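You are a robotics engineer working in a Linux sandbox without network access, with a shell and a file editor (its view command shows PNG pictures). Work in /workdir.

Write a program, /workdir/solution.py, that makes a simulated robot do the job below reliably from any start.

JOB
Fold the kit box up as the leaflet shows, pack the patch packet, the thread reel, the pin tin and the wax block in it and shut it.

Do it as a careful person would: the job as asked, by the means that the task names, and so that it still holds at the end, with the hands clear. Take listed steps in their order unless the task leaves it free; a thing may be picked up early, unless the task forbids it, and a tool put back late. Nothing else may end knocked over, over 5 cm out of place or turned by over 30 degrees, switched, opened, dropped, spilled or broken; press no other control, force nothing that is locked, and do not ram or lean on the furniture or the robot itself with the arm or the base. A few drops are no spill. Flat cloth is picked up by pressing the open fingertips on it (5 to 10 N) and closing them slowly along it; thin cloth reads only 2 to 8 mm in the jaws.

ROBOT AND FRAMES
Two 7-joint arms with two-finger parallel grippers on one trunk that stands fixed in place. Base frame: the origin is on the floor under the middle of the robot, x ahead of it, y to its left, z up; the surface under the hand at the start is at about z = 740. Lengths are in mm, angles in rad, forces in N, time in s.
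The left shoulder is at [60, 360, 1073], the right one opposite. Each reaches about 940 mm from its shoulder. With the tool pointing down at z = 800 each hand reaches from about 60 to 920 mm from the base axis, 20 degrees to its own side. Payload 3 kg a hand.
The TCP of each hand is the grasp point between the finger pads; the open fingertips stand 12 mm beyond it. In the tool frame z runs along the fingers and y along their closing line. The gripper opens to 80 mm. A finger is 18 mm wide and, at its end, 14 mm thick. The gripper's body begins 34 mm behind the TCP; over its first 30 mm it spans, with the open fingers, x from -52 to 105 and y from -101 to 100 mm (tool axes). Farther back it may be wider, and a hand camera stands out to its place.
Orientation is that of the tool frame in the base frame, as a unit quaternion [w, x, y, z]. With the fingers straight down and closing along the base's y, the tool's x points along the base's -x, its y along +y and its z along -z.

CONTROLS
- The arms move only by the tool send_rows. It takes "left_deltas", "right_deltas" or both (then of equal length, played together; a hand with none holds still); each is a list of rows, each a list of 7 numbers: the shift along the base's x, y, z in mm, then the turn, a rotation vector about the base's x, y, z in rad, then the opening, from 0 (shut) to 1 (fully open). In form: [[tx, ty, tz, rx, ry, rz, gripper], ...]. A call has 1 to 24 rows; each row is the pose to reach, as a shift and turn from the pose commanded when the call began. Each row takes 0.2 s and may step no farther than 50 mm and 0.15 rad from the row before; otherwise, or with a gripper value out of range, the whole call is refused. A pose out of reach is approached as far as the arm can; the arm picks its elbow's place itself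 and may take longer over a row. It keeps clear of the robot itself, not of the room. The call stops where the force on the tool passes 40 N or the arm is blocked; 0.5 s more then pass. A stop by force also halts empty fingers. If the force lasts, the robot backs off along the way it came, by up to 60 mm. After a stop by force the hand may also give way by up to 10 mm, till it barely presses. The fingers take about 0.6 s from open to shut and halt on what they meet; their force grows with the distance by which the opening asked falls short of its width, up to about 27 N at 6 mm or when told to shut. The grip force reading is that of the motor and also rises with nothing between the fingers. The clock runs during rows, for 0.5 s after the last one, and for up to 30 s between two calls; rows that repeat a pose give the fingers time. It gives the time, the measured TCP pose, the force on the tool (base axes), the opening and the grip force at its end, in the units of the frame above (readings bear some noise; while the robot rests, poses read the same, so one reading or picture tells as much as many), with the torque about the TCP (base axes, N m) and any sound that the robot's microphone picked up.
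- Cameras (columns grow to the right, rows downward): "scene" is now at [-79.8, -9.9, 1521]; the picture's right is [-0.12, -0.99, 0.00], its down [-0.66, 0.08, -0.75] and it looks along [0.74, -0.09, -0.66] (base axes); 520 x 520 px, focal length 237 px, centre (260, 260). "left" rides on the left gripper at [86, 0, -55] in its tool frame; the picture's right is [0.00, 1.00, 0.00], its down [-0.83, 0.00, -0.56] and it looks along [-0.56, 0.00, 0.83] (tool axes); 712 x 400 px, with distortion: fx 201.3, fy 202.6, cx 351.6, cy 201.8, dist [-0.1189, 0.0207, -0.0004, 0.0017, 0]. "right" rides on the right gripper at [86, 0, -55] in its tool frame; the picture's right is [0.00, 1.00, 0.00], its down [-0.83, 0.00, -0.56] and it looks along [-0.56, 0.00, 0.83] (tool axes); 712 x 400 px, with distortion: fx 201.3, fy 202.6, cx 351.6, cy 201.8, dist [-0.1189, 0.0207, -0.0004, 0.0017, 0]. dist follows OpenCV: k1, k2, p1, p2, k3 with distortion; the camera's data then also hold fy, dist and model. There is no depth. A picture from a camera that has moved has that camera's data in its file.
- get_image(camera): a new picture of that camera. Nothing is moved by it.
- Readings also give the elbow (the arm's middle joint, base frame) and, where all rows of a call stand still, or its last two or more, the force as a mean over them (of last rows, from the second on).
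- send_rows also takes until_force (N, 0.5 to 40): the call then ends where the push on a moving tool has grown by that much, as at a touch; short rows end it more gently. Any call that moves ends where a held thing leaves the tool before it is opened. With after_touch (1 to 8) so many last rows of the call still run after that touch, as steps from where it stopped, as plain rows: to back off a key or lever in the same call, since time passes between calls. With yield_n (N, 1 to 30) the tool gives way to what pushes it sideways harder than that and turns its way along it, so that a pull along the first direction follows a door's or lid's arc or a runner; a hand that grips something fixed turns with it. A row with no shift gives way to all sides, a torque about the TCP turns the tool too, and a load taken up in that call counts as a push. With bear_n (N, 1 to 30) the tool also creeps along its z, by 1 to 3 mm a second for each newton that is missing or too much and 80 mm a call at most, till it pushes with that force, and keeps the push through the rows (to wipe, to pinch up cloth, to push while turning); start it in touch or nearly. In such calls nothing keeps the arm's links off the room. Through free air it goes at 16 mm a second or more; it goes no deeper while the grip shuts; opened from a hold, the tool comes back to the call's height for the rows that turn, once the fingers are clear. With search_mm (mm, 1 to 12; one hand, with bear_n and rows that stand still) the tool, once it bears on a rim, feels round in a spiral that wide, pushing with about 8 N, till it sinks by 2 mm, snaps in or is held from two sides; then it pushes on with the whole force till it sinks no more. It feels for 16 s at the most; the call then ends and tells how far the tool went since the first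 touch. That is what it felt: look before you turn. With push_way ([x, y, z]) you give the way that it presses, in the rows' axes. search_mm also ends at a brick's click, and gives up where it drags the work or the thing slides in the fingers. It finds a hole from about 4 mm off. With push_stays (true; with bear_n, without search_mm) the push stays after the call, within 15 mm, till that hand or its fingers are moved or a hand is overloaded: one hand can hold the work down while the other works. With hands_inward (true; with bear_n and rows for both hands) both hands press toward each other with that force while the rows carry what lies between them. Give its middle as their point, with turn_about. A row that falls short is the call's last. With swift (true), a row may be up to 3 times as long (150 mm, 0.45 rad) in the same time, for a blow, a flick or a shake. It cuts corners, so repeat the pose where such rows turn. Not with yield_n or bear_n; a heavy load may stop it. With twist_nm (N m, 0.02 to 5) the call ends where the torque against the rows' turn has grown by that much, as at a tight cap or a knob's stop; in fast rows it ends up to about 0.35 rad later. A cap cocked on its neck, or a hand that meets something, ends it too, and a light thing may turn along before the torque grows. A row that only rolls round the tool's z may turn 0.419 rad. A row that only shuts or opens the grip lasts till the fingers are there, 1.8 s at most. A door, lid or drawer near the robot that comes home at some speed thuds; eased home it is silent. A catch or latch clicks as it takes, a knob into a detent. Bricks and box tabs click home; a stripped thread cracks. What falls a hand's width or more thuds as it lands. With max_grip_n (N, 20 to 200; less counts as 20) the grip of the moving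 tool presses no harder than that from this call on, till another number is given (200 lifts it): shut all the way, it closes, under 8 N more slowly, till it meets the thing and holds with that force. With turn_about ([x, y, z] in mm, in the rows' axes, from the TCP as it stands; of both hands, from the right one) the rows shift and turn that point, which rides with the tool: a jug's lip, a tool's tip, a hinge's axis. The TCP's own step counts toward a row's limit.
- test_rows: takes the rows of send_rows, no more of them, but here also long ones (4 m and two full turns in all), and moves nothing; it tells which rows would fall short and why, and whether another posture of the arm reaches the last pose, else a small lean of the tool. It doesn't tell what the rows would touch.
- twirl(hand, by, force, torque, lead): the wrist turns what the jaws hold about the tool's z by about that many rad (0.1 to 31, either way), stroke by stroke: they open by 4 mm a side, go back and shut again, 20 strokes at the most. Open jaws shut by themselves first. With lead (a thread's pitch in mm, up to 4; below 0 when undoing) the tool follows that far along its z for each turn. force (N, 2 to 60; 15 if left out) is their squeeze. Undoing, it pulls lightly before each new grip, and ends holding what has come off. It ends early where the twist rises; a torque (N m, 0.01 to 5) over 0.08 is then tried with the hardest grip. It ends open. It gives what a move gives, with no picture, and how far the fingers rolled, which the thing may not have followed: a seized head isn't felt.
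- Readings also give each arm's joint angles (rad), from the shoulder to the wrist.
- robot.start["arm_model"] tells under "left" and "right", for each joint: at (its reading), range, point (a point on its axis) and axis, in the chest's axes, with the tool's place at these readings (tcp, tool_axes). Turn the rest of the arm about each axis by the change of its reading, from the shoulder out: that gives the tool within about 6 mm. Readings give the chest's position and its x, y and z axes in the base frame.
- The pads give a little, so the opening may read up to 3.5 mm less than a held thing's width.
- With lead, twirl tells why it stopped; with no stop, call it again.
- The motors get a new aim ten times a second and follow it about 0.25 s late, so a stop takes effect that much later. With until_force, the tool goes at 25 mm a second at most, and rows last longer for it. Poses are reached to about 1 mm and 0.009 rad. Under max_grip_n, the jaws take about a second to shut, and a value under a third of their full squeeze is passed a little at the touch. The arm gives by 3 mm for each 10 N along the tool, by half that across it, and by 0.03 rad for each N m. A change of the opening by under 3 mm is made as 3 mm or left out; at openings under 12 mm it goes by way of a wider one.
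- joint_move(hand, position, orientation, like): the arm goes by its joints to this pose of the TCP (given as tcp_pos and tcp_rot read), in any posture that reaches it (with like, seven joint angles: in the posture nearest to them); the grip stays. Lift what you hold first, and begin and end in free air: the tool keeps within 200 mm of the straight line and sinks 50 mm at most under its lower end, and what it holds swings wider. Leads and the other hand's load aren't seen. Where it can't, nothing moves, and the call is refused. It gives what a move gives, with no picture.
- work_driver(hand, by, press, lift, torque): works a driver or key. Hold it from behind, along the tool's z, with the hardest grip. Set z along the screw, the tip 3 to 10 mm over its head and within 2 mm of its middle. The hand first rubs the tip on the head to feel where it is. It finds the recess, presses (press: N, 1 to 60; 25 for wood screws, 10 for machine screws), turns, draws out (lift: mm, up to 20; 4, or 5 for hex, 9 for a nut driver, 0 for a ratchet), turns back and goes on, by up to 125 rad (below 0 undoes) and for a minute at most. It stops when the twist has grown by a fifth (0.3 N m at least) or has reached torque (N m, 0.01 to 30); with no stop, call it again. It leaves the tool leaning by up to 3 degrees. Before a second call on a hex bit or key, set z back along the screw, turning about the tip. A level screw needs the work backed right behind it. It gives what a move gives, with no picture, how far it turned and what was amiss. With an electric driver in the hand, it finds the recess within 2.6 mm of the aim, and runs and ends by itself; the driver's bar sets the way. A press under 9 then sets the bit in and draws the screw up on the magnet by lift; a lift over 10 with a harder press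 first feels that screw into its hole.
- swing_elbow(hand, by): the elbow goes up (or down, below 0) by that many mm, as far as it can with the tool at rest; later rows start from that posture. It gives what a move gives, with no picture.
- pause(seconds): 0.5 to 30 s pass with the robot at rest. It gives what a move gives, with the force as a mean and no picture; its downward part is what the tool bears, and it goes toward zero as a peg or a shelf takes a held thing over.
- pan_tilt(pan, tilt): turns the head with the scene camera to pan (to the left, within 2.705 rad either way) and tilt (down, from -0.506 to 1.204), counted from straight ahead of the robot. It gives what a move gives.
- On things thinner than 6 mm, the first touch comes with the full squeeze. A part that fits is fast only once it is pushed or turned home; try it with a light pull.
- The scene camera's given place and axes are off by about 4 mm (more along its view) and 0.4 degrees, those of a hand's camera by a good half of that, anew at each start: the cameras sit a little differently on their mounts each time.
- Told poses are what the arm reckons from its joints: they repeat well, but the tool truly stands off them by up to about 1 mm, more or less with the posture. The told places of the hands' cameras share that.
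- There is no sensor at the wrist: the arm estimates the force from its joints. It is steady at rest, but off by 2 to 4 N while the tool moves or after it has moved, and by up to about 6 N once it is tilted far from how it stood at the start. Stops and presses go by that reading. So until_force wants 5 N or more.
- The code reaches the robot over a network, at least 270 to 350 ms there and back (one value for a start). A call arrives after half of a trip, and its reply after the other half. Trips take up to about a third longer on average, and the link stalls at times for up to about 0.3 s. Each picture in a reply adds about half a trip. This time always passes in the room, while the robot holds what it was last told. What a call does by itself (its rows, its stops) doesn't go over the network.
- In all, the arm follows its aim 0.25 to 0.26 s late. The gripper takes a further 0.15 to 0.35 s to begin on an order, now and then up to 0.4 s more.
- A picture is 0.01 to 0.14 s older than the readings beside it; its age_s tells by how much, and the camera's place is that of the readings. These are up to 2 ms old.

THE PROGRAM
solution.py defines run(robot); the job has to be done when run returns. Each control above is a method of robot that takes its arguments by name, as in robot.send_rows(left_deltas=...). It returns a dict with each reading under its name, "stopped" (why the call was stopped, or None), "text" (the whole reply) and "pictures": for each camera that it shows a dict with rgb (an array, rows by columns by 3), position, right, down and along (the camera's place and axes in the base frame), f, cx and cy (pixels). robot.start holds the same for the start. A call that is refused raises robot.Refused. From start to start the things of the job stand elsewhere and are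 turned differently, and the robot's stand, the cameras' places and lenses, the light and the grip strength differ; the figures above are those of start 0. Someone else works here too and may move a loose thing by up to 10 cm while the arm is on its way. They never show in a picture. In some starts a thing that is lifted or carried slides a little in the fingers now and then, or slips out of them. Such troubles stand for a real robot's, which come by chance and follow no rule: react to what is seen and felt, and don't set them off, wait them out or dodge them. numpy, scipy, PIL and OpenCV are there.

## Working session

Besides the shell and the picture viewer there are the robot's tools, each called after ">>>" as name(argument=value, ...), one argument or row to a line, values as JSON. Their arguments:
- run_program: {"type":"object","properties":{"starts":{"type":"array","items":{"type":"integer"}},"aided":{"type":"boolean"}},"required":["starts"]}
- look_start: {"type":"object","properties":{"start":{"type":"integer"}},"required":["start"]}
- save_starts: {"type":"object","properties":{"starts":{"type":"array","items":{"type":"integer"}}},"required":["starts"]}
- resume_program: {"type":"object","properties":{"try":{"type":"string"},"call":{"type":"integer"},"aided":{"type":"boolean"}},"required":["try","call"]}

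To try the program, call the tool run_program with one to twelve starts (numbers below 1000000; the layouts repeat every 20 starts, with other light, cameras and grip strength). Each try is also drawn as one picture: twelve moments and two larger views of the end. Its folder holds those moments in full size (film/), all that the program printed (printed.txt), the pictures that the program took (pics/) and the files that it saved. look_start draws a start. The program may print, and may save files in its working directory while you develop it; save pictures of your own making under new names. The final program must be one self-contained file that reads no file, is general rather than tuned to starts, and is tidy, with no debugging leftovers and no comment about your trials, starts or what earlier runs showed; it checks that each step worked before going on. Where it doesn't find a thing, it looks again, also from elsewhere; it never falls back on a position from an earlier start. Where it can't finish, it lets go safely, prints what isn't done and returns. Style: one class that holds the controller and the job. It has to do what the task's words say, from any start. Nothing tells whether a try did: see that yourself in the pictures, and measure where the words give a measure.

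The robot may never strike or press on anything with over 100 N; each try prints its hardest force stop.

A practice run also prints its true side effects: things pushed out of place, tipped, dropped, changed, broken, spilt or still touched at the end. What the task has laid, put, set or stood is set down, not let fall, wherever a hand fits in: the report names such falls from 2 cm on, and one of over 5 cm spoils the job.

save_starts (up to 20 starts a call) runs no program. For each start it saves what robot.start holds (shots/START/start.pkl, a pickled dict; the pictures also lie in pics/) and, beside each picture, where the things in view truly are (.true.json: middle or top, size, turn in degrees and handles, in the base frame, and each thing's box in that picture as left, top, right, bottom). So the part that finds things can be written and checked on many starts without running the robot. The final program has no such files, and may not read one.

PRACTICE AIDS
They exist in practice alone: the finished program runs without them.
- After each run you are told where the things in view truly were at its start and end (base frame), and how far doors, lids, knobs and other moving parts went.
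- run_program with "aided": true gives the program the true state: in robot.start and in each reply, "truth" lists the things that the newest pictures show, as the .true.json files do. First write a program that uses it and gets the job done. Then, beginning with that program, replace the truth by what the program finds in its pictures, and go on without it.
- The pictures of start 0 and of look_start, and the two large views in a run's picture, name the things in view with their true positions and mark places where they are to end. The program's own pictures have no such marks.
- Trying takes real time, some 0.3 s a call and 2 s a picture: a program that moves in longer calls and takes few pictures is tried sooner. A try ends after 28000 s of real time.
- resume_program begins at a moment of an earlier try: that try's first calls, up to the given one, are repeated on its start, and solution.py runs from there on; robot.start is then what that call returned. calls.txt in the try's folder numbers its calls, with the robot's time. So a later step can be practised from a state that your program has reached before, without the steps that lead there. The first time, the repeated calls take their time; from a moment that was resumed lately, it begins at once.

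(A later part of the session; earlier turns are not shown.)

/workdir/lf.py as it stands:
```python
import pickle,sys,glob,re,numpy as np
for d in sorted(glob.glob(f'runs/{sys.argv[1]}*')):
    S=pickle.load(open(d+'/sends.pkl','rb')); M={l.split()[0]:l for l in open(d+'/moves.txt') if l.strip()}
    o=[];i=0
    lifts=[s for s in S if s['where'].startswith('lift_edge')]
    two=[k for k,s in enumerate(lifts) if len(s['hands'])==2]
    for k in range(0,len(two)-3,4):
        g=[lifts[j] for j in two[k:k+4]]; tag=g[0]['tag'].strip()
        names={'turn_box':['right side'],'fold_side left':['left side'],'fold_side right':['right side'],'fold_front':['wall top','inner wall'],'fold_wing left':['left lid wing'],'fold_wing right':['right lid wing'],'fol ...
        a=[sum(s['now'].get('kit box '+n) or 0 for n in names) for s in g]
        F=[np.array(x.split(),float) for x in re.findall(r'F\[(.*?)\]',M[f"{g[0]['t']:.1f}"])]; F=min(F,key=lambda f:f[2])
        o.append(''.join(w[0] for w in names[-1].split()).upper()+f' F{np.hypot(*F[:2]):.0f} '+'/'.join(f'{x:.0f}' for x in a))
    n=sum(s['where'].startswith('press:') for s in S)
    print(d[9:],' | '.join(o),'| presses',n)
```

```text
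truly, at the start (base frame, mm): kit box middle [520.0, -172.0, 741.0], turned -146.0 degrees; patch packet middle [400.0, 95.0, 750.0], turned 79.0 degrees; kit box inside top [521.0, -174.0, 743.0], turned -146.0 degrees; thread reel middle [778.0, 104.0, 754.0], turned 102.0 degrees; pin tin middle [535.0, 119.0, 749.0], turned -164.0 degrees; wax block middle [520.0, 212.0, 749.0], turned -26.0 degrees; kit box back wall middle [581.0, -261.0, 741.0], turned to -0.0 degrees (shut 90.0, open 0.0); kit box left back ear middle [673.0, -197.0, 741.0], turned to 0.0 degrees (shut 90.0, open 0.0); kit box right back ear middle [488.0, -324.0, 741.0], turned to 0.0 degrees (shut 90.0, open 0.0); kit box lid middle [638.0, -345.0, 741.0], turned to 0.0 degrees (shut 90.0, open 0.0); kit box left side middle [612.0, -109.0, 741.0], turned to 0.0 degrees (shut 90.0, open 0.0); kit box right side middle [427.0, -236.0, 741.0], turned to 0.0 degrees (shut 90.0, open 0.0); kit box left lid wing middle [724.0, -290.0, 741.0], turned to 0.0 degrees (shut 90.0, open 0.0); kit box right lid wing middle [556.0, -405.0, 741.0], turned to 0.0 degrees (shut 90.0, open 0.0); kit box front wall middle [459.0, -84.0, 741.0], turned to -0.0 degrees (shut 90.0, open 0.0); folded teal t-shirt middle [444.0, 436.0, 791.0], turned -90.0 degrees
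truly, at the end (base frame, mm): kit box middle [475.0, 48.0, 741.0], turned -179.0 degrees; folded teal t-shirt middle [444.0, 436.0, 791.0], turned -90.0 degrees; folded teal t-shirt middle [446.0, 442.0, 771.0], turned -89.0 degrees; folded teal t-shirt middle [434.0, 436.0, 750.0], turned -91.0 degrees; kit box wall top middle [473.0, 127.0, 793.0], turned to 88.8 degrees (shut 90.0, open 0.0); kit box front wall middle [473.0, 130.0, 767.0], turned to 89.4 degrees (shut 90.0, open 0.0); kit box inner wall middle [473.0, 123.0, 768.0], turned to 90.4 degrees (shut 90.0, open 0.0); cone dish middle [528.0, -708.0, 745.0], turned -90.0 degrees; kit box lid flap middle [474.0, 119.0, 771.0], turned to 87.1 degrees (shut 90.0, open 0.0); felt pad middle [618.0, -708.0, 746.0], turned -90.0 degrees; mast middle [718.0, -718.0, 851.0], turned -90.0 degrees; kit box lid middle [475.0, 41.0, 792.0], turned to 92.6 degrees (shut 90.0, open 0.0); cone dish middle [508.0, -793.0, 745.0], turned -90.0 degrees; kit box right lid wing middle [397.0, 43.0, 773.0], turned to 101.1 degrees (shut 90.0, open 0.0); kit box right side middle [389.0, 46.0, 767.0], turned to 89.5 degrees (shut 90.0, open 0.0)
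truly, parts that move: kit box back wall turns from 90 (shut) to 0 (open) degrees: -0 at the start, -2 to 90.5 on the way, 87.6 at the end; kit box left back ear turns from 90 (shut) to 0 (open) degrees: 0 at the start, -65.8 to 172 on the way, 90.1 at the end; kit box right back ear turns from 90 (shut) to 0 (open) degrees: 0 at the start, -68 to 172 on the way, 89.4 at the end; kit box lid turns from 90 (shut) to 0 (open) degrees: 0 at the start, -4.1 to 92.6 on the way, 92.6 at the end; kit box left side turns from 90 (shut) to 0 (open) degrees: 0 at the start, 0 to 156.9 on the way, 89.6 at the end; kit box right side turns from 90 (shut) to 0 (open) degrees: 0 at the start, 0 to 157.6 on the way, 89.5 at the end; kit box left lid wing turns from 90 (shut) to 0 (open) degrees: 0 at the start, 0 to 172 on the way, 90.4 at the end; kit box right lid wing turns from 90 (shut) to 0 (open) degrees: 0 at the start, 0 to 172 on the way, 101.1 at the end

start 8: the program ran to its end; ended at 1468 s after 730 calls; force stops 0; side effects: none; picture: runs/063_start8/film.png
truly, at the start (base frame, mm): kit box middle [527.0, -164.0, 741.0], turned 87.0 degrees; patch packet middle [744.0, -2.0, 750.0], turned -5.0 degrees; kit box inside top [525.0, -164.0, 743.0], turned 87.0 degrees; thread reel middle [619.0, 37.0, 754.0], turned 60.0 degrees; pin tin middle [532.0, 30.0, 749.0], turned -78.0 degrees; wax block middle [634.0, 106.0, 749.0], turned -67.0 degrees; kit box left side middle [521.0, -276.0, 741.0], turned to -0.0 degrees (shut 90.0, open 0.0); kit box left front ear middle [628.0, -282.0, 741.0], turned to -0.0 degrees (shut 90.0, open 0.0); kit box left back ear middle [414.0, -270.0, 741.0], turned to 0.0 degrees (shut 90.0, open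 0.0); kit box front wall middle [634.0, -170.0, 741.0], turned to -0.0 degrees (shut 90.0, open 0.0); kit box wall top middle [663.0, -172.0, 741.0], turned to -0.0 degrees (shut 90.0, open 0.0); kit box inner wall middle [691.0, -174.0, 741.0], turned to -0.0 degrees (shut 90.0, open 0.0); kit box back wall middle [420.0, -158.0, 741.0], turned to -0.0 degrees (shut 90.0, open 0.0); kit box right front ear middle [641.0, -59.0, 741.0], turned to -0.0 degrees (shut 90.0, open 0.0); kit box left lid wing middle [309.0, -254.0, 741.0], turned to 0.0 degrees (shut 90.0, open 0.0); box leaflet middle [873.0, -335.0, 873.0], turned -89.0 degrees
truly, at the end (base frame, mm): kit box middle [475.0, 46.0, 741.0], turned -178.0 degrees; folded teal t-shirt middle [444.0, 436.0, 791.0], turned -90.0 degrees; folded teal t-shirt middle [446.0, 442.0, 771.0], turned -89.0 degrees; folded teal t-shirt middle [434.0, 436.0, 750.0], turned -91.0 degrees; kit box wall top middle [473.0, 125.0, 793.0], turned to 88.8 degrees (shut 90.0, open 0.0); kit box front wall middle [473.0, 128.0, 767.0], turned to 89.4 degrees (shut 90.0, open 0.0); cone dish middle [528.0, -708.0, 745.0], turned -90.0 degrees; kit box inner wall middle [473.0, 121.0, 768.0], turned to 90.4 degrees (shut 90.0, open 0.0); kit box lid flap middle [473.0, 117.0, 771.0], turned to 87.2 degrees (shut 90.0, open 0.0); felt pad middle [618.0, -708.0, 746.0], turned -90.0 degrees; mast middle [718.0, -718.0, 851.0], turned -90.0 degrees; kit box lid middle [475.0, 39.0, 792.0], turned to 92.5 degrees (shut 90.0, open 0.0); cone dish middle [508.0, -793.0, 745.0], turned -90.0 degrees
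truly, parts that move: kit box left side turns from 90 (shut) to 0 (open) degrees: -0 at the start, -0 to 157.6 on the way, 89.6 at the end; kit box left front ear turns from 90 (shut) to 0 (open) degrees: -0 at the start, -68.3 to 163.5 on the way, 89.6 at the end; kit box left back ear turns from 90 (shut) to 0 (open) degrees: 0 at the start, -68.3 to 172 on the way, 90 at the end; kit box front wall turns from 90 (shut) to 0 (open) degrees: -0 at the start, -0.3 to 90.5 on the way, 89.4 at the end; kit box wall top turns from 90 (shut) to 0 (open) degrees: -0 at the start, -0 to 98 on the way, 88.8 at the end; kit box inner wall turns from 90 (shut) to 0 (open) degrees: -0 at the start, -0 to 109.8 on the way, 90.4 at the end; kit box back wall turns from 90 (shut) to 0 (open) degrees: -0 at the start, -1.8 to 90.5 on the way, 87.6 at the end; kit box right front ear turns from 90 (shut) to 0 (open) degrees: -0 at the start, -68.4 to 163.2 on the way, 89.6 at the end

start 10: the program ran to its end; ended at 1307 s after 622 calls; force stops 0; side effects: none; picture: runs/063_start10/film.png
truly, at the start (base frame, mm): kit box middle [600.0, -53.0, 741.0], turned 161.0 degrees; patch packet middle [672.0, 293.0, 750.0], turned 21.0 degrees; kit box inside top [599.0, -55.0, 743.0], turned 161.0 degrees; thread reel middle [442.0, 164.0, 754.0], turned -60.0 degrees; pin tin middle [540.0, 354.0, 749.0], turned -16.0 degrees; wax block middle [595.0, 202.0, 749.0], turned -26.0 degrees; kit box left back ear middle [671.0, -191.0, 741.0], turned to 0.0 degrees (shut 90.0, open 0.0); kit box back wall middle [565.0, -155.0, 741.0], turned to -0.0 degrees (shut 90.0, open 0.0); kit box left lid wing middle [627.0, -287.0, 741.0], turned to 0.0 degrees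 (shut 90.0, open 0.0); kit box left side middle [706.0, -90.0, 741.0], turned to 0.0 degrees (shut 90.0, open 0.0); kit box lid middle [532.0, -251.0, 741.0], turned to 0.0 degrees (shut 90.0, open 0.0); kit box right front ear middle [529.0, 85.0, 741.0], turned to -0.0 degrees (shut 90.0, open 0.0); kit box right back ear middle [459.0, -118.0, 741.0], turned to 0.0 degrees (shut 90.0, open 0.0); box leaflet middle [894.0, -45.0, 873.0], turned -88.0 degrees; kit box right lid wing middle [435.0, -221.0, 741.0], turned to 0.0 degrees (shut 90.0, open 0.0); kit box left front ear middle [741.0, 12.0, 741.0], turned to -0.0 degrees (shut 90.0, open 0.0)
truly, at the end (base frame, mm): kit box middle [474.0, 47.0, 741.0], turned -179.0 degrees; folded teal t-shirt middle [444.0, 586.0, 791.0], turned -90.0 degrees; folded teal t-shirt middle [446.0, 592.0, 771.0], turned -89.0 degrees; folded teal t-shirt middle [434.0, 586.0, 750.0], turned -91.0 degrees; cone dish middle [528.0, -558.0, 745.0], turned -90.0 degrees; felt pad middle [618.0, -558.0, 746.0], turned -90.0 degrees; cone dish middle [508.0, -643.0, 745.0], turned -90.0 degrees; mast middle [718.0, -568.0, 851.0], turned -90.0 degrees; felt pad middle [603.0, -638.0, 746.0], turned -90.0 degrees; mast middle [718.0, -618.0, 851.0], turned -90.0 degrees; kit box wall top middle [472.0, 125.0, 793.0], turned to 89.3 degrees (shut 90.0, open 0.0); kit box front wall middle [472.0, 129.0, 767.0], turned to 89.4 degrees (shut 90.0, open 0.0); kit box inner wall middle [472.0, 121.0, 767.0], turned to 89.9 degrees (shut 90.0, open 0.0); kit box lid flap middle [472.0, 117.0, 773.0], turned to 87.7 degrees (shut 90.0, open 0.0); cone dish middle [508.0, -728.0, 745.0], turned -90.0 degrees; felt pad middle [608.0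, -718.0, 746.0], turned -90.0 degrees
truly, parts that move: kit box left back ear turns from 90 (shut) to 0 (open) degrees: 0 at the start, -66.5 to 172 on the way, 90.2 at the end; kit box back wall turns from 90 (shut) to 0 (open) degrees: -0 at the start, -2.1 to 90.5 on the way, 87.6 at the end; kit box left lid wing turns from 90 (shut) to 0 (open) degrees: 0 at the start, 0 to 172 on the way, 90.7 at the end; kit box left side turns from 90 (shut) to 0 (open) degrees: 0 at the start, 0 to 157.1 on the way, 89.6 at the end; kit box lid turns from 90 (shut) to 0 (open) degrees: 0 at the start, -4.2 to 92 on the way, 92 at the end; kit box right front ear turns from 90 (shut) to 0 (open) degrees: -0 at the start, -65.6 to 162.1 on the way, 89.6 at the end; kit box right back ear turns from 90 (shut) to 0 (open) degrees: 0 at the start, -65.5 to 172 on the way, 89.6 at the end; kit box right lid wing turns from 90 (shut) to 0 (open) degrees: 0 at the start, 0 to 172 on the way, 101 at the end

start 12: the program ran to its end; ended at 1322 s after 646 calls; force stops 0; side effects: none; picture: runs/063_start12/film.png
truly, at the start (base frame, mm): kit box middle [591.0, -235.0, 741.0], turned 127.0 degrees; patch packet middle [759.0, 102.0, 750.0], turned -50.0 degrees; kit box inside top [590.0, -236.0, 743.0], turned 127.0 degrees; thread reel middle [444.0, -36.0, 754.0], turned -137.0 degrees; pin tin middle [644.0, 123.0, 749.0], turned -84.0 degrees; wax block middle [505.0, 79.0, 749.0], turned 90.0 degrees; kit box back wall middle [505.0, -300.0, 741.0], turned to -0.0 degrees (shut 90.0, open 0.0); kit box right side middle [524.0, -145.0, 741.0], turned to 0.0 degrees (shut 90.0, open 0.0); kit box front wall middle [677.0, -171.0,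 741.0], turned to -0.0 degrees (shut 90.0, open 0.0); kit box left side middle [658.0, -325.0, 741.0], turned to 0.0 degrees (shut 90.0, open 0.0); kit box right back ear middle [438.0, -209.0, 741.0], turned to 0.0 degrees (shut 90.0, open 0.0); kit box wall top middle [700.0, -154.0, 741.0], turned to -0.0 degrees (shut 90.0, open 0.0); kit box right front ear middle [610.0, -81.0, 741.0], turned to -0.0 degrees (shut 90.0, open 0.0); kit box left back ear middle [572.0, -389.0, 741.0], turned to 0.0 degrees (shut 90.0, open 0.0); kit box left front ear middle [744.0, -261.0, 741.0], turned to -0.0 degrees (shut 90.0, open 0.0); kit box inner wall middle [723.0, -137.0, 741.0], turned to -0.0 degrees (shut 90.0, open 0.0)
truly, at the end (base frame, mm): kit box middle [474.0, 49.0, 741.0], turned -178.0 degrees; folded teal t-shirt middle [494.0, 436.0, 791.0], turned -90.0 degrees; folded teal t-shirt middle [496.0, 442.0, 771.0], turned -89.0 degrees; folded teal t-shirt middle [484.0, 436.0, 750.0], turned -91.0 degrees; kit box wall top middle [472.0, 127.0, 793.0], turned to 89.2 degrees (shut 90.0, open 0.0); kit box front wall middle [472.0, 131.0, 767.0], turned to 89.4 degrees (shut 90.0, open 0.0); kit box inner wall middle [472.0, 124.0, 767.0], turned to 90.0 degrees (shut 90.0, open 0.0); cone dish middle [578.0, -708.0, 745.0], turned -90.0 degrees; felt pad middle [668.0, -708.0, 746.0], turned -90.0 degrees; kit box lid middle [474.0, 42.0, 791.0], turned to 93.4 degrees (shut 90.0, open 0.0); kit box right lid wing middle [396.0, 43.0, 772.0], turned to 101.1 degrees (shut 90.0, open 0.0); kit box right side middle [387.0, 46.0, 767.0], turned to 89.6 degrees (shut 90.0, open 0.0)
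truly, parts that move: kit box back wall turns from 90 (shut) to 0 (open) degrees: -0 at the start, -2 to 90.5 on the way, 87.7 at the end; kit box right side turns from 90 (shut) to 0 (open) degrees: 0 at the start, 0 to 158.3 on the way, 89.6 at the end; kit box front wall turns from 90 (shut) to 0 (open) degrees: -0 at the start, -0.6 to 90.5 on the way, 89.4 at the end; kit box left side turns from 90 (shut) to 0 (open) degrees: 0 at the start, 0 to 157.2 on the way, 89.6 at the end; kit box right back ear turns from 90 (shut) to 0 (open) degrees: 0 at the start, -70.5 to 172 on the way, 89.8 at the end; kit box wall top turns from 90 (shut) to 0 (open) degrees: -0 at the start, -0 to 97.5 on the way, 89.2 at the end; kit box right front ear turns from 90 (shut) to 0 (open) degrees: -0 at the start, -70.5 to 162.5 on the way, 89.6 at the end; kit box left back ear turns from 90 (shut) to 0 (open) degrees: 0 at the start, -66.8 to 172 on the way, 90.4 at the end

start 13: the program ran to its end; ended at 1306 s after 651 calls; force stops 0; side effects: none; picture: runs/063_start13/film.png
truly, at the start (base frame, mm): kit box middle [569.0, -270.0, 741.0], turned 146.0 degrees; patch packet middle [766.0, 135.0, 750.0], turned 143.0 degrees; kit box inside top [568.0, -271.0, 743.0], turned 146.0 degrees; thread reel middle [684.0, 18.0, 754.0], turned -34.0 degrees; pin tin middle [578.0, 71.0, 749.0], turned -53.0 degrees; wax block middle [604.0, -14.0, 749.0], turned 155.0 degrees; kit box right side middle [476.0, -207.0, 741.0], turned to 0.0 degrees (shut 90.0, open 0.0); kit box right back ear middle [416.0, -296.0, 741.0], turned to 0.0 degrees (shut 90.0, open 0.0); kit box back wall middle [509.0, -359.0, 741.0], turned to -0.0 degrees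 (shut 90.0, open 0.0); kit box right front ear middle [536.0, -118.0, 741.0], turned to -0.0 degrees (shut 90.0, open 0.0); kit box front wall middle [629.0, -181.0, 741.0], turned to -0.0 degrees (shut 90.0, open 0.0); folded teal t-shirt middle [444.0, 436.0, 791.0], turned -90.0 degrees; kit box wall top middle [645.0, -157.0, 741.0], turned to -0.0 degrees (shut 90.0, open 0.0); kit box left side middle [662.0, -333.0, 741.0], turned to 0.0 degrees (shut 90.0, open 0.0); kit box right lid wing middle [365.0, -389.0, 741.0], turned to 0.0 degrees (shut 90.0, open 0.0); folded teal t-shirt middle [446.0, 442.0, 771.0], turned -89.0 degrees
truly, at the end (base frame, mm): kit box middle [474.0, 48.0, 741.0], turned -178.0 degrees; folded teal t-shirt middle [444.0, 436.0, 791.0], turned -90.0 degrees; folded teal t-shirt middle [446.0, 442.0, 771.0], turned -89.0 degrees; folded teal t-shirt middle [434.0, 436.0, 750.0], turned -91.0 degrees; kit box wall top middle [472.0, 127.0, 793.0], turned to 89.1 degrees (shut 90.0, open 0.0); kit box front wall middle [472.0, 130.0, 767.0], turned to 89.4 degrees (shut 90.0, open 0.0); cone dish middle [528.0, -708.0, 745.0], turned -90.0 degrees; kit box inner wall middle [472.0, 123.0, 767.0], turned to 90.1 degrees (shut 90.0, open 0.0); kit box lid flap middle [472.0, 118.0, 770.0], turned to 86.7 degrees (shut 90.0, open 0.0); felt pad middle [618.0, -708.0, 746.0], turned -90.0 degrees; mast middle [718.0, -718.0, 851.0], turned -90.0 degrees; kit box lid middle [474.0, 41.0, 792.0], turned to 93.0 degrees (shut 90.0, open 0.0); cone dish middle [508.0, -793.0, 745.0], turned -90.0 degrees
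truly, parts that move: kit box right side turns from 90 (shut) to 0 (open) degrees: 0 at the start, 0 to 158.2 on the way, 89.6 at the end; kit box right back ear turns from 90 (shut) to 0 (open) degrees: 0 at the start, -70 to 172 on the way, 89.4 at the end; kit box back wall turns from 90 (shut) to 0 (open) degrees: -0 at the start, -1.7 to 90.5 on the way, 87.6 at the end; kit box right front ear turns from 90 (shut) to 0 (open) degrees: -0 at the start, -70 to 163.7 on the way, 89.6 at the end; kit box front wall turns from 90 (shut) to 0 (open) degrees: -0 at the start, -0.4 to 90.5 on the way, 89.4 at the end; kit box wall top turns from 90 (shut) to 0 (open) degrees: -0 at the start, -0 to 98 on the way, 89.1 at the end; kit box left side turns from 90 (shut) to 0 (open) degrees: 0 at the start, 0 to 157.5 on the way, 89.6 at the end; kit box right lid wing turns from 90 (shut) to 0 (open) degrees: 0 at the start, 0 to 172 on the way, 101.1 at the end

start 14: the program ran to its end; ended at 1370 s after 671 calls; force stops 0; side effects: none; picture: runs/063_start14/film.png
truly, at the start (base frame, mm): kit box middle [567.0, -225.0, 741.0], turned 155.0 degrees; patch packet middle [696.0, 59.0, 750.0], turned 134.0 degrees; kit box inside top [566.0, -227.0, 743.0], turned 155.0 degrees; thread reel middle [755.0, 203.0, 754.0], turned -113.0 degrees; pin tin middle [515.0, 112.0, 749.0], turned 87.0 degrees; wax block middle [763.0, -80.0, 749.0], turned 91.0 degrees; kit box inner wall middle [637.0, -76.0, 741.0], turned to -0.0 degrees (shut 90.0, open 0.0); kit box back wall middle [521.0, -322.0, 741.0], turned to -0.0 degrees (shut 90.0, open 0.0); kit box left side middle [669.0, -273.0, 741.0], turned to 0.0 degrees (shut 90.0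, open 0.0); kit box left back ear middle [623.0, -370.0, 741.0], turned to 0.0 degrees (shut 90.0, open 0.0); kit box wall top middle [625.0, -102.0, 741.0], turned to -0.0 degrees (shut 90.0, open 0.0); kit box right side middle [466.0, -178.0, 741.0], turned to 0.0 degrees (shut 90.0, open 0.0); kit box right front ear middle [511.0, -80.0, 741.0], turned to -0.0 degrees (shut 90.0, open 0.0); kit box right back ear middle [420.0, -274.0, 741.0], turned to 0.0 degrees (shut 90.0, open 0.0); kit box front wall middle [613.0, -128.0, 741.0], turned to -0.0 degrees (shut 90.0, open 0.0); kit box lid middle [478.0, -415.0, 741.0], turned to 0.0 degrees (shut 90.0, open 0.0)
truly, at the end (base frame, mm): kit box middle [474.0, 47.0, 741.0], turned -178.0 degrees; folded teal t-shirt middle [494.0, 486.0, 791.0], turned -90.0 degrees; folded teal t-shirt middle [496.0, 492.0, 771.0], turned -89.0 degrees; folded teal t-shirt middle [484.0, 486.0, 750.0], turned -91.0 degrees; cone dish middle [578.0, -658.0, 745.0], turned -90.0 degrees; kit box wall top middle [472.0, 126.0, 793.0], turned to 89.0 degrees (shut 90.0, open 0.0); kit box front wall middle [472.0, 129.0, 767.0], turned to 89.4 degrees (shut 90.0, open 0.0); kit box inner wall middle [472.0, 122.0, 767.0], turned to 90.2 degrees (shut 90.0, open 0.0); felt pad middle [668.0, -658.0, 746.0], turned -90.0 degrees; cone dish middle [558.0, -743.0, 745.0], turned -90.0 degrees; mast middle [768.0, -668.0, 851.0], turned -90.0 degrees; kit box lid middle [474.0, 40.0, 791.0], turned to 93.6 degrees (shut 90.0, open 0.0); felt pad middle [653.0, -738.0, 746.0], turned -90.0 degrees; kit box right side middle [388.0, 45.0, 767.0], turned to 89.6 degrees (shut 90.0, open 0.0); kit box right lid wing middle [396.0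, 41.0, 771.0], turned to 101.0 degrees (shut 90.0, open 0.0)
truly, parts that move: kit box inner wall turns from 90 (shut) to 0 (open) degrees: -0 at the start, -0 to 109.5 on the way, 90.2 at the end; kit box back wall turns from 90 (shut) to 0 (open) degrees: -0 at the start, -2 to 90.5 on the way, 87.7 at the end; kit box left side turns from 90 (shut) to 0 (open) degrees: 0 at the start, 0 to 157.5 on the way, 89.6 at the end; kit box left back ear turns from 90 (shut) to 0 (open) degrees: 0 at the start, -67.7 to 172 on the way, 89.9 at the end; kit box wall top turns from 90 (shut) to 0 (open) degrees: -0 at the start, -0 to 98.2 on the way, 89 at the end; kit box right side turns from 90 (shut) to 0 (open) degrees: 0 at the start, 0 to 158 on the way, 89.6 at the end; kit box right front ear turns from 90 (shut) to 0 (open) degrees: -0 at the start, -69.5 to 163.9 on the way, 89.6 at the end; kit box right back ear turns from 90 (shut) to 0 (open) degrees: 0 at the start, -69.5 to 172 on the way, 89.5 at the end

start 15: the program ran to its end; ended at 1287 s after 610 calls; force stops 0; side effects: none; picture: runs/063_start15/film.png
truly, at the start (base frame, mm): kit box middle [553.0, -28.0, 741.0], turned -156.0 degrees; patch packet middle [810.0, 256.0, 750.0], turned 88.0 degrees; kit box inside top [554.0, -30.0, 743.0], turned -156.0 degrees; thread reel middle [479.0, 226.0, 754.0], turned 116.0 degrees; pin tin middle [660.0, 358.0, 749.0], turned 83.0 degrees; wax block middle [676.0, 179.0, 749.0], turned 19.0 degrees; kit box right side middle [451.0, -74.0, 741.0], turned to 0.0 degrees (shut 90.0, open 0.0); folded teal t-shirt middle [444.0, 586.0, 791.0], turned -90.0 degrees; kit box right back ear middle [495.0, -172.0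, 741.0], turned to 0.0 degrees (shut 90.0, open 0.0); kit box right front ear middle [407.0, 24.0, 741.0], turned to -0.0 degrees (shut 90.0, open 0.0); kit box back wall middle [597.0, -126.0, 741.0], turned to -0.0 degrees (shut 90.0, open 0.0); kit box front wall middle [509.0, 69.0, 741.0], turned to -0.0 degrees (shut 90.0, open 0.0); folded teal t-shirt middle [446.0, 592.0, 771.0], turned -89.0 degrees; kit box wall top middle [497.0, 96.0, 741.0], turned to -0.0 degrees (shut 90.0, open 0.0); folded teal t-shirt middle [434.0, 586.0, 750.0], turned -91.0 degrees; kit box inner wall middle [486.0, 122.0, 741.0], turned to -0.0 degrees (shut 90.0, open 0.0)
truly, at the end (base frame, mm): kit box middle [474.0, 48.0, 741.0], turned -178.0 degrees; folded teal t-shirt middle [444.0, 586.0, 791.0], turned -90.0 degrees; folded teal t-shirt middle [446.0, 592.0, 771.0], turned -89.0 degrees; folded teal t-shirt middle [434.0, 586.0, 750.0], turned -91.0 degrees; cone dish middle [528.0, -558.0, 745.0], turned -90.0 degrees; felt pad middle [618.0, -558.0, 746.0], turned -90.0 degrees; cone dish middle [508.0, -643.0, 745.0], turned -90.0 degrees; mast middle [718.0, -568.0, 851.0], turned -90.0 degrees; felt pad middle [603.0, -638.0, 746.0], turned -90.0 degrees; mast middle [718.0, -618.0, 851.0], turned -90.0 degrees; kit box wall top middle [472.0, 127.0, 793.0], turned to 88.9 degrees (shut 90.0, open 0.0); kit box front wall middle [472.0, 130.0, 767.0], turned to 89.4 degrees (shut 90.0, open 0.0); kit box inner wall middle [472.0, 123.0, 768.0], turned to 90.3 degrees (shut 90.0, open 0.0); kit box lid flap middle [472.0, 118.0, 771.0], turned to 87.2 degrees (shut 90.0, open 0.0); cone dish middle [508.0, -728.0, 745.0], turned -90.0 degrees; felt pad middle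 [608.0, -718.0, 746.0], turned -90.0 degrees
truly, parts that move: kit box right side turns from 90 (shut) to 0 (open) degrees: 0 at the start, 0 to 158.3 on the way, 89.6 at the end; kit box right back ear turns from 90 (shut) to 0 (open) degrees: 0 at the start, -70.3 to 172 on the way, 89.9 at the end; kit box right front ear turns from 90 (shut) to 0 (open) degrees: -0 at the start, -70.4 to 165.8 on the way, 89.6 at the end; kit box back wall turns from 90 (shut) to 0 (open) degrees: -0 at the start, -1.9 to 90.5 on the way, 87.6 at the end; kit box front wall turns from 90 (shut) to 0 (open) degrees: -0 at the start, -0.8 to 90.5 on the way, 89.4 at the end; kit box wall top turns from 90 (shut) to 0 (open) degrees: -0 at the start, -0.1 to 98.3 on the way, 88.9 at the end; kit box inner wall turns from 90 (shut) to 0 (open) degrees: -0 at the start, -0 to 109.4 on the way, 90.3 at the end; kit box right lid wing turns from 90 (shut) to 0 (open) degrees: 0 at the start, 0 to 172 on the way, 101.3 at the end

start 18: the program ran to its end; ended at 1296 s after 624 calls; force stops 0; side effects: none; picture: runs/063_start18/film.png
truly, at the start (base frame, mm): kit box middle [564.0, -88.0, 741.0], turned 155.0 degrees; patch packet middle [692.0, 237.0, 750.0], turned -77.0 degrees; kit box inside top [563.0, -89.0, 743.0], turned 155.0 degrees; thread reel middle [412.0, 159.0, 754.0], turned -73.0 degrees; pin tin middle [814.0, 211.0, 749.0], turned -23.0 degrees; wax block middle [604.0, 294.0, 749.0], turned 95.0 degrees; kit box back wall middle [519.0, -185.0, 741.0], turned to -0.0 degrees (shut 90.0, open 0.0); kit box right side middle [462.0, -41.0, 741.0], turned to 0.0 degrees (shut 90.0, open 0.0); kit box right back ear middle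 [418.0, -138.0, 741.0], turned to 0.0 degrees (shut 90.0, open 0.0); kit box left side middle [666.0, -135.0, 741.0], turned to 0.0 degrees (shut 90.0, open 0.0); kit box front wall middle [609.0, 10.0, 741.0], turned to -0.0 degrees (shut 90.0, open 0.0); kit box left back ear middle [621.0, -232.0, 741.0], turned to 0.0 degrees (shut 90.0, open 0.0); kit box right front ear middle [508.0, 57.0, 741.0], turned to -0.0 degrees (shut 90.0, open 0.0); kit box lid middle [476.0, -278.0, 741.0], turned to 0.0 degrees (shut 90.0, open 0.0); kit box right lid wing middle [382.0, -238.0, 741.0], turned to 0.0 degrees (shut 90.0, open 0.0); kit box wall top middle [621.0, 36.0, 741.0], turned to -0.0 degrees (shut 90.0, open 0.0)
truly, at the end (base frame, mm): kit box middle [477.0, 49.0, 741.0], turned -179.0 degrees; folded teal t-shirt middle [444.0, 586.0, 791.0], turned -90.0 degrees; folded teal t-shirt middle [446.0, 592.0, 771.0], turned -89.0 degrees; folded teal t-shirt middle [434.0, 586.0, 750.0], turned -91.0 degrees; cone dish middle [528.0, -558.0, 745.0], turned -90.0 degrees; felt pad middle [618.0, -558.0, 746.0], turned -90.0 degrees; cone dish middle [508.0, -643.0, 745.0], turned -90.0 degrees; mast middle [718.0, -568.0, 851.0], turned -90.0 degrees; felt pad middle [603.0, -638.0, 746.0], turned -90.0 degrees; mast middle [718.0, -618.0, 851.0], turned -90.0 degrees; kit box wall top middle [475.0, 127.0, 793.0], turned to 88.8 degrees (shut 90.0, open 0.0); kit box front wall middle [474.0, 131.0, 767.0], turned to 89.4 degrees (shut 90.0, open 0.0); kit box inner wall middle [475.0, 124.0, 768.0], turned to 90.4 degrees (shut 90.0, open 0.0); kit box lid flap middle [475.0, 119.0, 771.0], turned to 87.3 degrees (shut 90.0, open 0.0); cone dish middle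 [508.0, -728.0, 745.0], turned -90.0 degrees; felt pad middle [608.0, -718.0, 746.0], turned -90.0 degrees
truly, parts that move: kit box back wall turns from 90 (shut) to 0 (open) degrees: -0 at the start, -1.9 to 90.6 on the way, 87.6 at the end; kit box right side turns from 90 (shut) to 0 (open) degrees: 0 at the start, 0 to 157.6 on the way, 89.6 at the end; kit box right back ear turns from 90 (shut) to 0 (open) degrees: 0 at the start, -68 to 172 on the way, 89.6 at the end; kit box left side turns from 90 (shut) to 0 (open) degrees: 0 at the start, 0 to 155.9 on the way, 89.6 at the end; kit box front wall turns from 90 (shut) to 0 (open) degrees: -0 at the start, -0.4 to 90.5 on the way, 89.4 at the end; kit box left back ear turns from 90 (shut) to 0 (open) degrees: 0 at the start, -62.8 to 172 on the way, 90.2 at the end; kit box right front ear turns from 90 (shut) to 0 (open) degrees: -0 at the start, -68.1 to 163.7 on the way, 89.6 at the end; kit box lid turns from 90 (shut) to 0 (open) degrees: 0 at the start, -4 to 92.4 on the way, 92.4 at the end

start 19: the program ran to its end; ended at 1359 s after 658 calls; force stops 0; side effects: none; picture: runs/063_start19/film.png
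truly, at the start (base frame, mm): kit box middle [547.0, -131.0, 741.0], turned 154.0 degrees; patch packet middle [705.0, 174.0, 750.0], turned 154.0 degrees; kit box inside top [546.0, -133.0, 743.0], turned 154.0 degrees; thread reel middle [688.0, 60.0, 754.0], turned -122.0 degrees; pin tin middle [580.0, 129.0, 749.0], turned 110.0 degrees; wax block middle [430.0, 77.0, 749.0], turned 99.0 degrees; kit box left back ear middle [601.0, -277.0, 741.0], turned to 0.0 degrees (shut 90.0, open 0.0); kit box back wall middle [500.0, -228.0, 741.0], turned to -0.0 degrees (shut 90.0, open 0.0); kit box left side middle [648.0, -181.0, 741.0], turned to 0.0 degrees (shut 90.0, open 0.0); kit box left lid wing middle [545.0, -367.0, 741.0], turned to 0.0 degrees (shut 90.0, open 0.0); kit box lid middle [455.0, -319.0, 741.0], turned to 0.0 degrees (shut 90.0, open 0.0); kit box right back ear middle [400.0, -178.0, 741.0], turned to 0.0 degrees (shut 90.0, open 0.0); folded teal t-shirt middle [444.0, 436.0, 791.0], turned -90.0 degrees; kit box right lid wing middle [362.0, -277.0, 741.0], turned to 0.0 degrees (shut 90.0, open 0.0); kit box left front ear middle [695.0, -84.0, 741.0], turned to -0.0 degrees (shut 90.0, open 0.0); kit box right side middle [446.0, -82.0, 741.0], turned to 0.0 degrees (shut 90.0, open 0.0)
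truly, at the end (base frame, mm): kit box middle [477.0, 50.0, 741.0], turned -179.0 degrees; folded teal t-shirt middle [444.0, 436.0, 791.0], turned -90.0 degrees; folded teal t-shirt middle [446.0, 442.0, 771.0], turned -89.0 degrees; folded teal t-shirt middle [434.0, 436.0, 750.0], turned -91.0 degrees; kit box wall top middle [475.0, 128.0, 793.0], turned to 88.8 degrees (shut 90.0, open 0.0); kit box front wall middle [475.0, 131.0, 767.0], turned to 89.4 degrees (shut 90.0, open 0.0); kit box inner wall middle [475.0, 124.0, 768.0], turned to 90.4 degrees (shut 90.0, open 0.0); kit box lid flap middle [476.0, 120.0, 771.0], turned to 87.2 degrees (shut 90.0, open 0.0); cone dish middle [528.0, -708.0, 745.0], turned -90.0 degrees; felt pad middle [618.0, -708.0, 746.0], turned -90.0 degrees; mast middle [718.0, -718.0, 851.0], turned -90.0 degrees; kit box lid middle [477.0, 42.0, 792.0], turned to 92.5 degrees (shut 90.0, open 0.0); cone dish middle [508.0, -793.0, 745.0], turned -90.0 degrees; kit box right lid wing middle [399.0, 44.0, 773.0], turned to 101.2 degrees (shut 90.0, open 0.0); kit box right side middle [390.0, 48.0, 767.0], turned to 89.6 degrees (shut 90.0, open 0.0)
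truly, parts that move: kit box left back ear turns from 90 (shut) to 0 (open) degrees: 0 at the start, -67.6 to 172 on the way, 90.3 at the end; kit box back wall turns from 90 (shut) to 0 (open) degrees: -0 at the start, -2 to 90.5 on the way, 87.6 at the end; kit box left side turns from 90 (shut) to 0 (open) degrees: 0 at the start, 0 to 157.5 on the way, 89.6 at the end; kit box left lid wing turns from 90 (shut) to 0 (open) degrees: 0 at the start, 0 to 172 on the way, 90 at the end; kit box lid turns from 90 (shut) to 0 (open) degrees: 0 at the start, -4.2 to 92.5 on the way, 92.5 at the end; kit box right back ear turns from 90 (shut) to 0 (open) degrees: 0 at the start, -70.3 to 172 on the way, 89.8 at the end; kit box right lid wing turns from 90 (shut) to 0 (open) degrees: 0 at the start, 0 to 172 on the way, 101.2 at the end; kit box left front ear turns from 90 (shut) to 0 (open) degrees: -0 at the start, -67.7 to 161.9 on the way, 89.6 at the end
```

```bash
cd /workdir; cp main.py old/main_v7.py; ./S 063; for d in runs/063_*; do echo $d; grep -B1 '^#21' $d/log.txt | head -1; tail -1 $d/log.txt; done; python3 lf.py 063 2>&1 | tail -14
```

```text
063_start10: #13 p51 LLW 31/23.5 ; #13 p51 LLW 29/23.5 ; #23 !! The box is packed and shut.
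063_start11: #4 p11 RS 32/25.3 ; #4 p14 RS 52/46.6 ; #5 p19 box [3.4 1.1 0.9] 0.84 ; #5 p20 box [3.2 0.6 0.8] 0.97 ; #13 p45 LLW 30/23.2 ; #13 p45 LLW 30/23.2 ; #15 p57 LF 22/28.7 ; #23 !! The box is packed and shut.
063_start12: #0 p0 box [4.3 -8.7 -0.4] 1.00 ; #13 p53 LLW 30/23.4 ; #13 p53 LLW 30/23.4 ; #23 !! The box is packed and shut.
063_start13: #0 p0 box [3.4 -3.8 0.1] 1.00 ; #4 p19 box [-3 1 0.3] 0.78 ; #6 p32 box [-2.1 -3.3 0.3] 0.89 ; #13 p53 LLW 30/24.7 ; #23 !! The box is packed and shut.
063_start14: #0 p0 box [8.2 -4.5 -0.5] 1.00 ; #6 p35 box [-0.5 -3.1 0.2] 0.94 ; #13 p56 LLW 30/24.8 ; #13 p56 LLW 30/24.8 ; #15 p68 LF 22/28.2 ; #23 !! The box is packed and shut.
063_start15: #0 p0 box [2 -6.5 -0.3] 0.99 ; #4 p11 RS 30/24.9 ; #6 p24 box [-0.7 -4.7 -0.2] 0.90 ; #13 p45 LLW 31/24.7 ; #13 p45 LLW 30/24.7 ; #23 !! The box is packed and shut.
063_start16: #0 p0 box [-4.4 -4 0.3] 1.00 ; #4 !! turn_box : stopped in row 5 (right hand): the force on the tool passed its limit at 41 N (the readings are  ; #6 p35 box [-1.1 -3.1 -0 ] 0.89 ; #13 p56 LLW 31/24.8 ; #23 !! The box is packed and shut.
063_start18: #0 p0 box [3.4 -0.3 -0.2] 1.00 ; #13 p49 LLW 30/24.9 ; #13 p49 LLW 30/24.9 ; #23 !! The box is packed and shut.
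063_start19: #0 p0 box [7.1 0.5 0.5] 1.00 ; #6 p32 box [-0.8 -3.5 -0.1] 0.86 ; #13 p53 LLW 30/24.3 ; #13 p53 LLW 30/24.3 ; #23 !! The box is packed and shut.
063_start2: #13 p49 LLW 30/23.6 ; #14 p55 RLW 28/22.6 ; #15 p61 LF 20/28.2 ; #15 p61 LF 18/28.2 ; #15 p62 box [0.8 4.1 -0.1] 0.67 ; #15 p63 box [-0.8 4.6 0.2] 0.67 ; #15 p64 LF 64/74.2 ; #15 p64 box [-0.8 3.1 0.2] 0.56 ; #15 p64 LF 67/74.2 ; #23 !! The box is packed and shut.
063_start7: #0 p0 box [13.2 -3.9 0 ] 1.00 ; #13 p51 LLW 30/24.5 ; #15 p63 LF 23/28.3 ; #23 !! The box is packed and shut.
063_start8: #4 !! turn_box : it found no way there; nothing moved ; #13 p59 LLW 30/24.0 ; #23 !! The box is packed and shut.
runs/063_start10
pat[-31.9 3.6 13 ] y90 t0 thr[32 55.5 17 ] y113 t0 pin[32.1 4.4 12 ] y91 t0 wax[32.2 -45.6 12 ] y-180 t0
!! The box is packed and shut.
runs/063_start11
pat[-32.9 6.6 13 ] y90 t0 thr[32 56.5 17 ] y119 t0 pin[33.1 6.4 12 ] y-90 t0 wax[33.2 -43.6 12 ] y119 t0
!! The box is packed and shut.
runs/063_start12
pat[-32.9 4.6 13 ] y91 t0 thr[34 56.4 17 ] y16 t0 pin[34.1 7.4 12 ] y90 t0 wax[34.3 -42.6 12 ] y-59 t0
!! The box is packed and shut.
runs/063_start13
pat[-32.9 4.6 13 ] y-89 t0 thr[33 56.4 17 ] y124 t0 pin[33.1 6.4 12 ] y90 t0 wax[33.2 -44.6 12 ] y0 t0
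!! The box is packed and shut.
runs/063_start14
pat[-32.9 4.1 13 ] y-90 t0 thr[35 55.8 17 ] y37 t0 pin[34.2 5.8 12 ] y-91 t0 wax[33.5 -44.2 12 ] y-121 t0
!! The box is packed and shut.
runs/063_start15
pat[-32.9 3.6 13 ] y-90 t0 thr[33 56.4 17 ] y-73 t0 pin[33.1 6.4 12 ] y-90 t0 wax[34.3 -42.6 12 ] y120 t0
!! The box is packed and shut.
runs/063_start16
pat[-31.9 4.6 13 ] y-90 t0 thr[33 58.4 17 ] y-101 t0 pin[32.2 10.4 12 ] y90 t0 wax[33.3 -39.6 12 ] y-180 t0
!! The box is packed and shut.
runs/063_start18
pat[-31.9 4.6 13 ] y90 t0 thr[32 56.5 17 ] y77 t0 pin[33.1 7.4 12 ] y91 t0 wax[33.2 -44.6 12 ] y-120 t0
!! The box is packed and shut.
runs/063_start19
pat[-31.9 3.6 13 ] y-90 t0 thr[32 55.5 17 ] y28 t0 pin[31.1 5.5 12 ] y-90 t0 wax[31.2 -43.6 12 ] y-60 t0
!! The box is packed and shut.
runs/063_start2
pat[-32.9 3.6 13 ] y91 t0 thr[33 55.4 17 ] y34 t0 pin[33.1 6.4 12 ] y-90 t0 wax[33.3 -42.6 12 ] y120 t0
!! The box is packed and shut.
runs/063_start7
pat[-32 2.6 13 ] y-90 t0 thr[33 55.4 17 ] y139 t0 pin[32.1 5.4 12 ] y90 t0 wax[32.2 -44.6 12 ] y120 t0
!! The box is packed and shut.
runs/063_start8
pat[-32.9 3.6 13 ] y91 t0 thr[32 58.4 17 ] y-149 t0 pin[33.2 9.4 12 ] y90 t0 wax[33.2 -44.6 12 ] y120 t0
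!! The box is packed and shut.
start10 RS F14 29/9/56/25 | LS F11 32/10/58/26 | IW F16 33/6/53/18 | LLW F12 25/7/53/24 | RLW F16 27/8/53/24 | LF F15 32/11/62/29 | presses 4
start11 RS F11 30/10/56/25 | LS F7 31/10/58/26 | IW F13 33/5/52/18 | LLW F10 25/7/52/23 | RLW F14 26/8/51/22 | LF F13 31/11/61/29 | presses 13
start12 RS F15 29/9/58/26 | LS F8 31/10/58/26 | IW F16 34/5/56/20 | LLW F9 24/6/52/23 | RLW F15 27/8/53/23 | LF F14 31/11/62/29 | presses 14
start13 RS F14 29/9/57/26 | LS F9 31/10/59/27 | IW F15 34/5/56/20 | LLW F11 27/8/55/25 | RLW F13 25/7/53/23 | LF F14 30/10/61/28 | presses 14
start14 RS F14 28/9/58/26 | LS F9 32/11/59/27 | IW F18 32/5/54/19 | LLW F11 28/9/55/25 | RLW F13 24/6/51/22 | LF F14 31/11/61/28 | presses 14
start15 RS F15 30/10/56/25 | LS F8 30/10/59/27 | IW F16 34/6/53/18 | LLW F13 26/8/54/25 | RLW F16 24/7/51/23 | LF F15 30/10/60/28 | presses 15
start16 RS F14 30/9/40/16 | RS F2 62/29/49/49 | LS F3 60/27/92/92 | IW F6 53/18/0/0 | LLW F3 55/25/101/101 | RLW F2 53/24/101/101 | presses 14
start18 RS F10 29/9/56/25 | LS F9 32/11/59/27 | IW F15 34/5/54/19 | LLW F9 26/8/55/25 | RLW F12 24/7/51/23 | LF F12 31/11/60/28 | presses 15
start19 RS F12 29/9/57/26 | LS F9 32/10/59/27 | IW F15 34/5/56/20 | LLW F11 27/8/54/24 | RLW F13 26/7/51/22 | LF F17 30/10/60/28 | presses 22
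start2 RS F10 30/10/62/28 | LS F9 32/11/58/26 | IW F16 34/5/56/20 | LLW F13 26/7/53/24 | RLW F14 26/7/51/23 | LF F11 31/10/60/28 | presses 13
start7 RS F13 30/9/58/27 | LS F9 32/10/58/27 | IW F18 34/5/55/19 | LLW F11 27/8/54/24 | RLW F14 26/8/52/23 | LF F13 31/10/61/28 | presses 22
start8 RS F10 30/10/60/27 | LS F7 30/10/58/26 | IW F13 33/6/52/18 | LLW F10 26/7/53/24 | RLW F17 26/7/53/24 | LF F14 30/10/59/27 | presses 60
```

View /workdir/runs/063_start16/film.png

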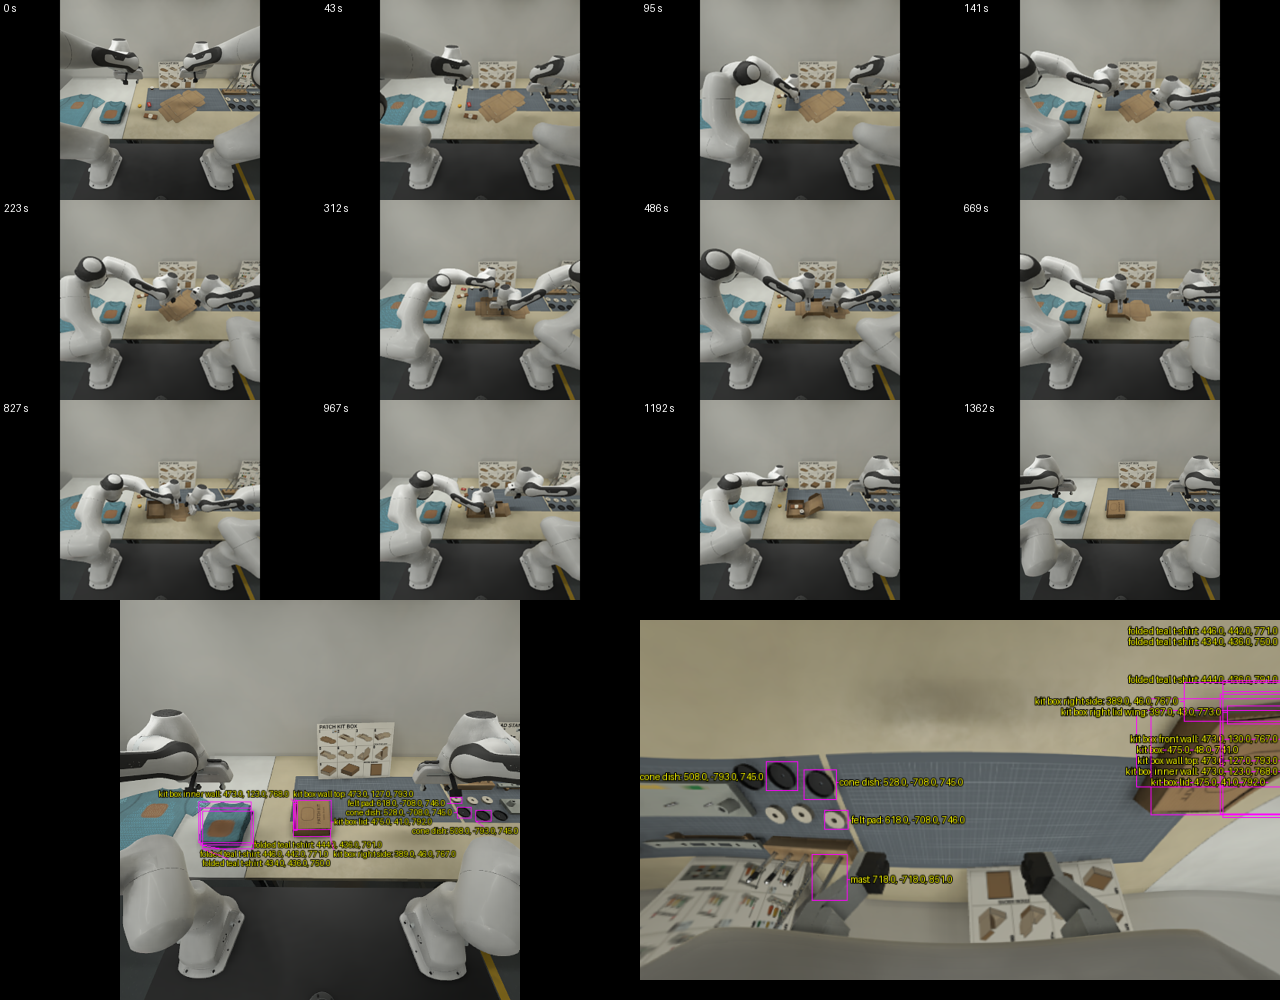

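```bash
cd /workdir && for d in runs/063_*; do echo -n "$(basename $d): "; grep -o 'lock_tabs.*click.*\|travel.*click.*' $d/log.txt | grep -o click | wc -l; done; R=1 ./G 063_start16 '#4 ' 'let_go' | cut -c1-190 | tail -12; echo; R=1 ./G 063_start8 '#4 ' 'let_go' | cut -c1-190| tail -12; ls v | head -50; ls
```

```text
063_start10: 2
063_start11: 2
063_start12: 2
063_start13: 2
063_start14: 2
063_start15: 2
063_start16: 2
063_start18: 2
063_start19: 2
063_start2: 2
063_start7: 2
063_start8: 2
elb 68/42
p19 box [-0 1.5 0.4] 0.98
151 lift_edge:1031 l[-26 -46 3] e[-0 0 10] F[1 -9 20] w0 r[162 43 13] e[0 -0 -0] F[1 -1 -1] w0 | [520 -173 -146]
152 lift_edge:1033 l[-25 -46 3] e[0 0 10] F[0 -9 20] w0 r[157 43 6] e[-0 -0 0] F[1 -1 0] w0 | 
154 lift_edge:1034 l[-26 -46 3] e[-0 0 10] F[0 -9 21] w0 r[156 43 0] e[0 -0 1] F[1 0 5] w0 | 
155 lift_edge:1036 l[-26 -46 3] e[-0 0 10] F[0 -9 21] w0 r[156 44 1] e[0 0 0] F[0 -0 2] w0 | 
159 lift_edge:1038 l[-25 -45 3] e[-5 1 9] F[-9 -6 19] w0 r[142 44 23] e[3 2 0] F[12 7 2] w0 | [522 -172 -145] RS30
161 lift_edge:1041 l[-25 -45 3] e[-1 1 9] F[0 -4 19] w0 r[163 41 25] e[-0 0 0] F[0 1 0] w0 | RS9
162 lift_edge:1033 l[-25 -45 3] e[-1 1 9] F[-0 -4 19] w0 r[161 40 6] e[0 -0 0] F[2 1 3] w0 | 
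164 lift_edge:1034 l[-26 -46 3] e[-1 1 10] F[-1 -1 1] w0 r[160 41 0] e[1 0 2] F[3 -1 2] w0 stopped in row 5 (right hand): the force on the tool passed its limit at 41 N | 
!! turn_box : stopped in row 5 (right hand): the force on the tool passed its limit at 41 N
166 let_go:1374 l[-25 -46 23] e[0 0 -0] F[1 1 -3] w0 | [522 -173 -145]

#4 t=161 turn_box
163 set_up:389 r[-308 50 150] e[0 -0 0] F[0 0 1] w79 | [527 -164 87]
169 set_up:391 l[172 -48 136] e[1 0 -0] F[-1 1 1] w0 | 
170 set_up:391 l[164 -46 129] e[0 0 -0] F[0 1 -1] w0 | 
173 stand_by:343 l[340 24 150] e[0 -0 0] F[-0 1 0] w0 | 
stand_by left 6.1s elbow 49 [-1 0.9 1.4 2.3 -1.1 1 -2.1] [0.3 -0.2 0 0.1 -0.1 -0.2]
178 set_up:394 l[164 -47 129] e[0 -0 -0] F[0 1 1] w0 | 
p22 box [0.7 0.4 -0.6] 0.90
182 stand_by:343 r[-204 34 150] e[-0 -0 0] F[-2 0 -0] w0 | 
!! turn_box : it found no way there; nothing moved
184 let_go:1374 l[164 -47 150] e[0 0 0] F[-0 1 -0] w0 | 
a.png
all.png
b.png
r0.png
G
L
S
blk.py
blk2.py
blk3.py
bundle.py
c1.py
c2.py
cal.py
col.py
dev.py
ds.py
eg.py
fake.py
fl.py
ih.py
kin.py
lf.py
m.py
main.py
mk.py
mp.py
old
ov.py
pics
pv.py
rect.py
rl.py
runs
shots
solution.py
start0
sw.py
sw2.py
t1.py
ta.py
tc.py
th.py
ts.py
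tv.py
v
world.pkl
```

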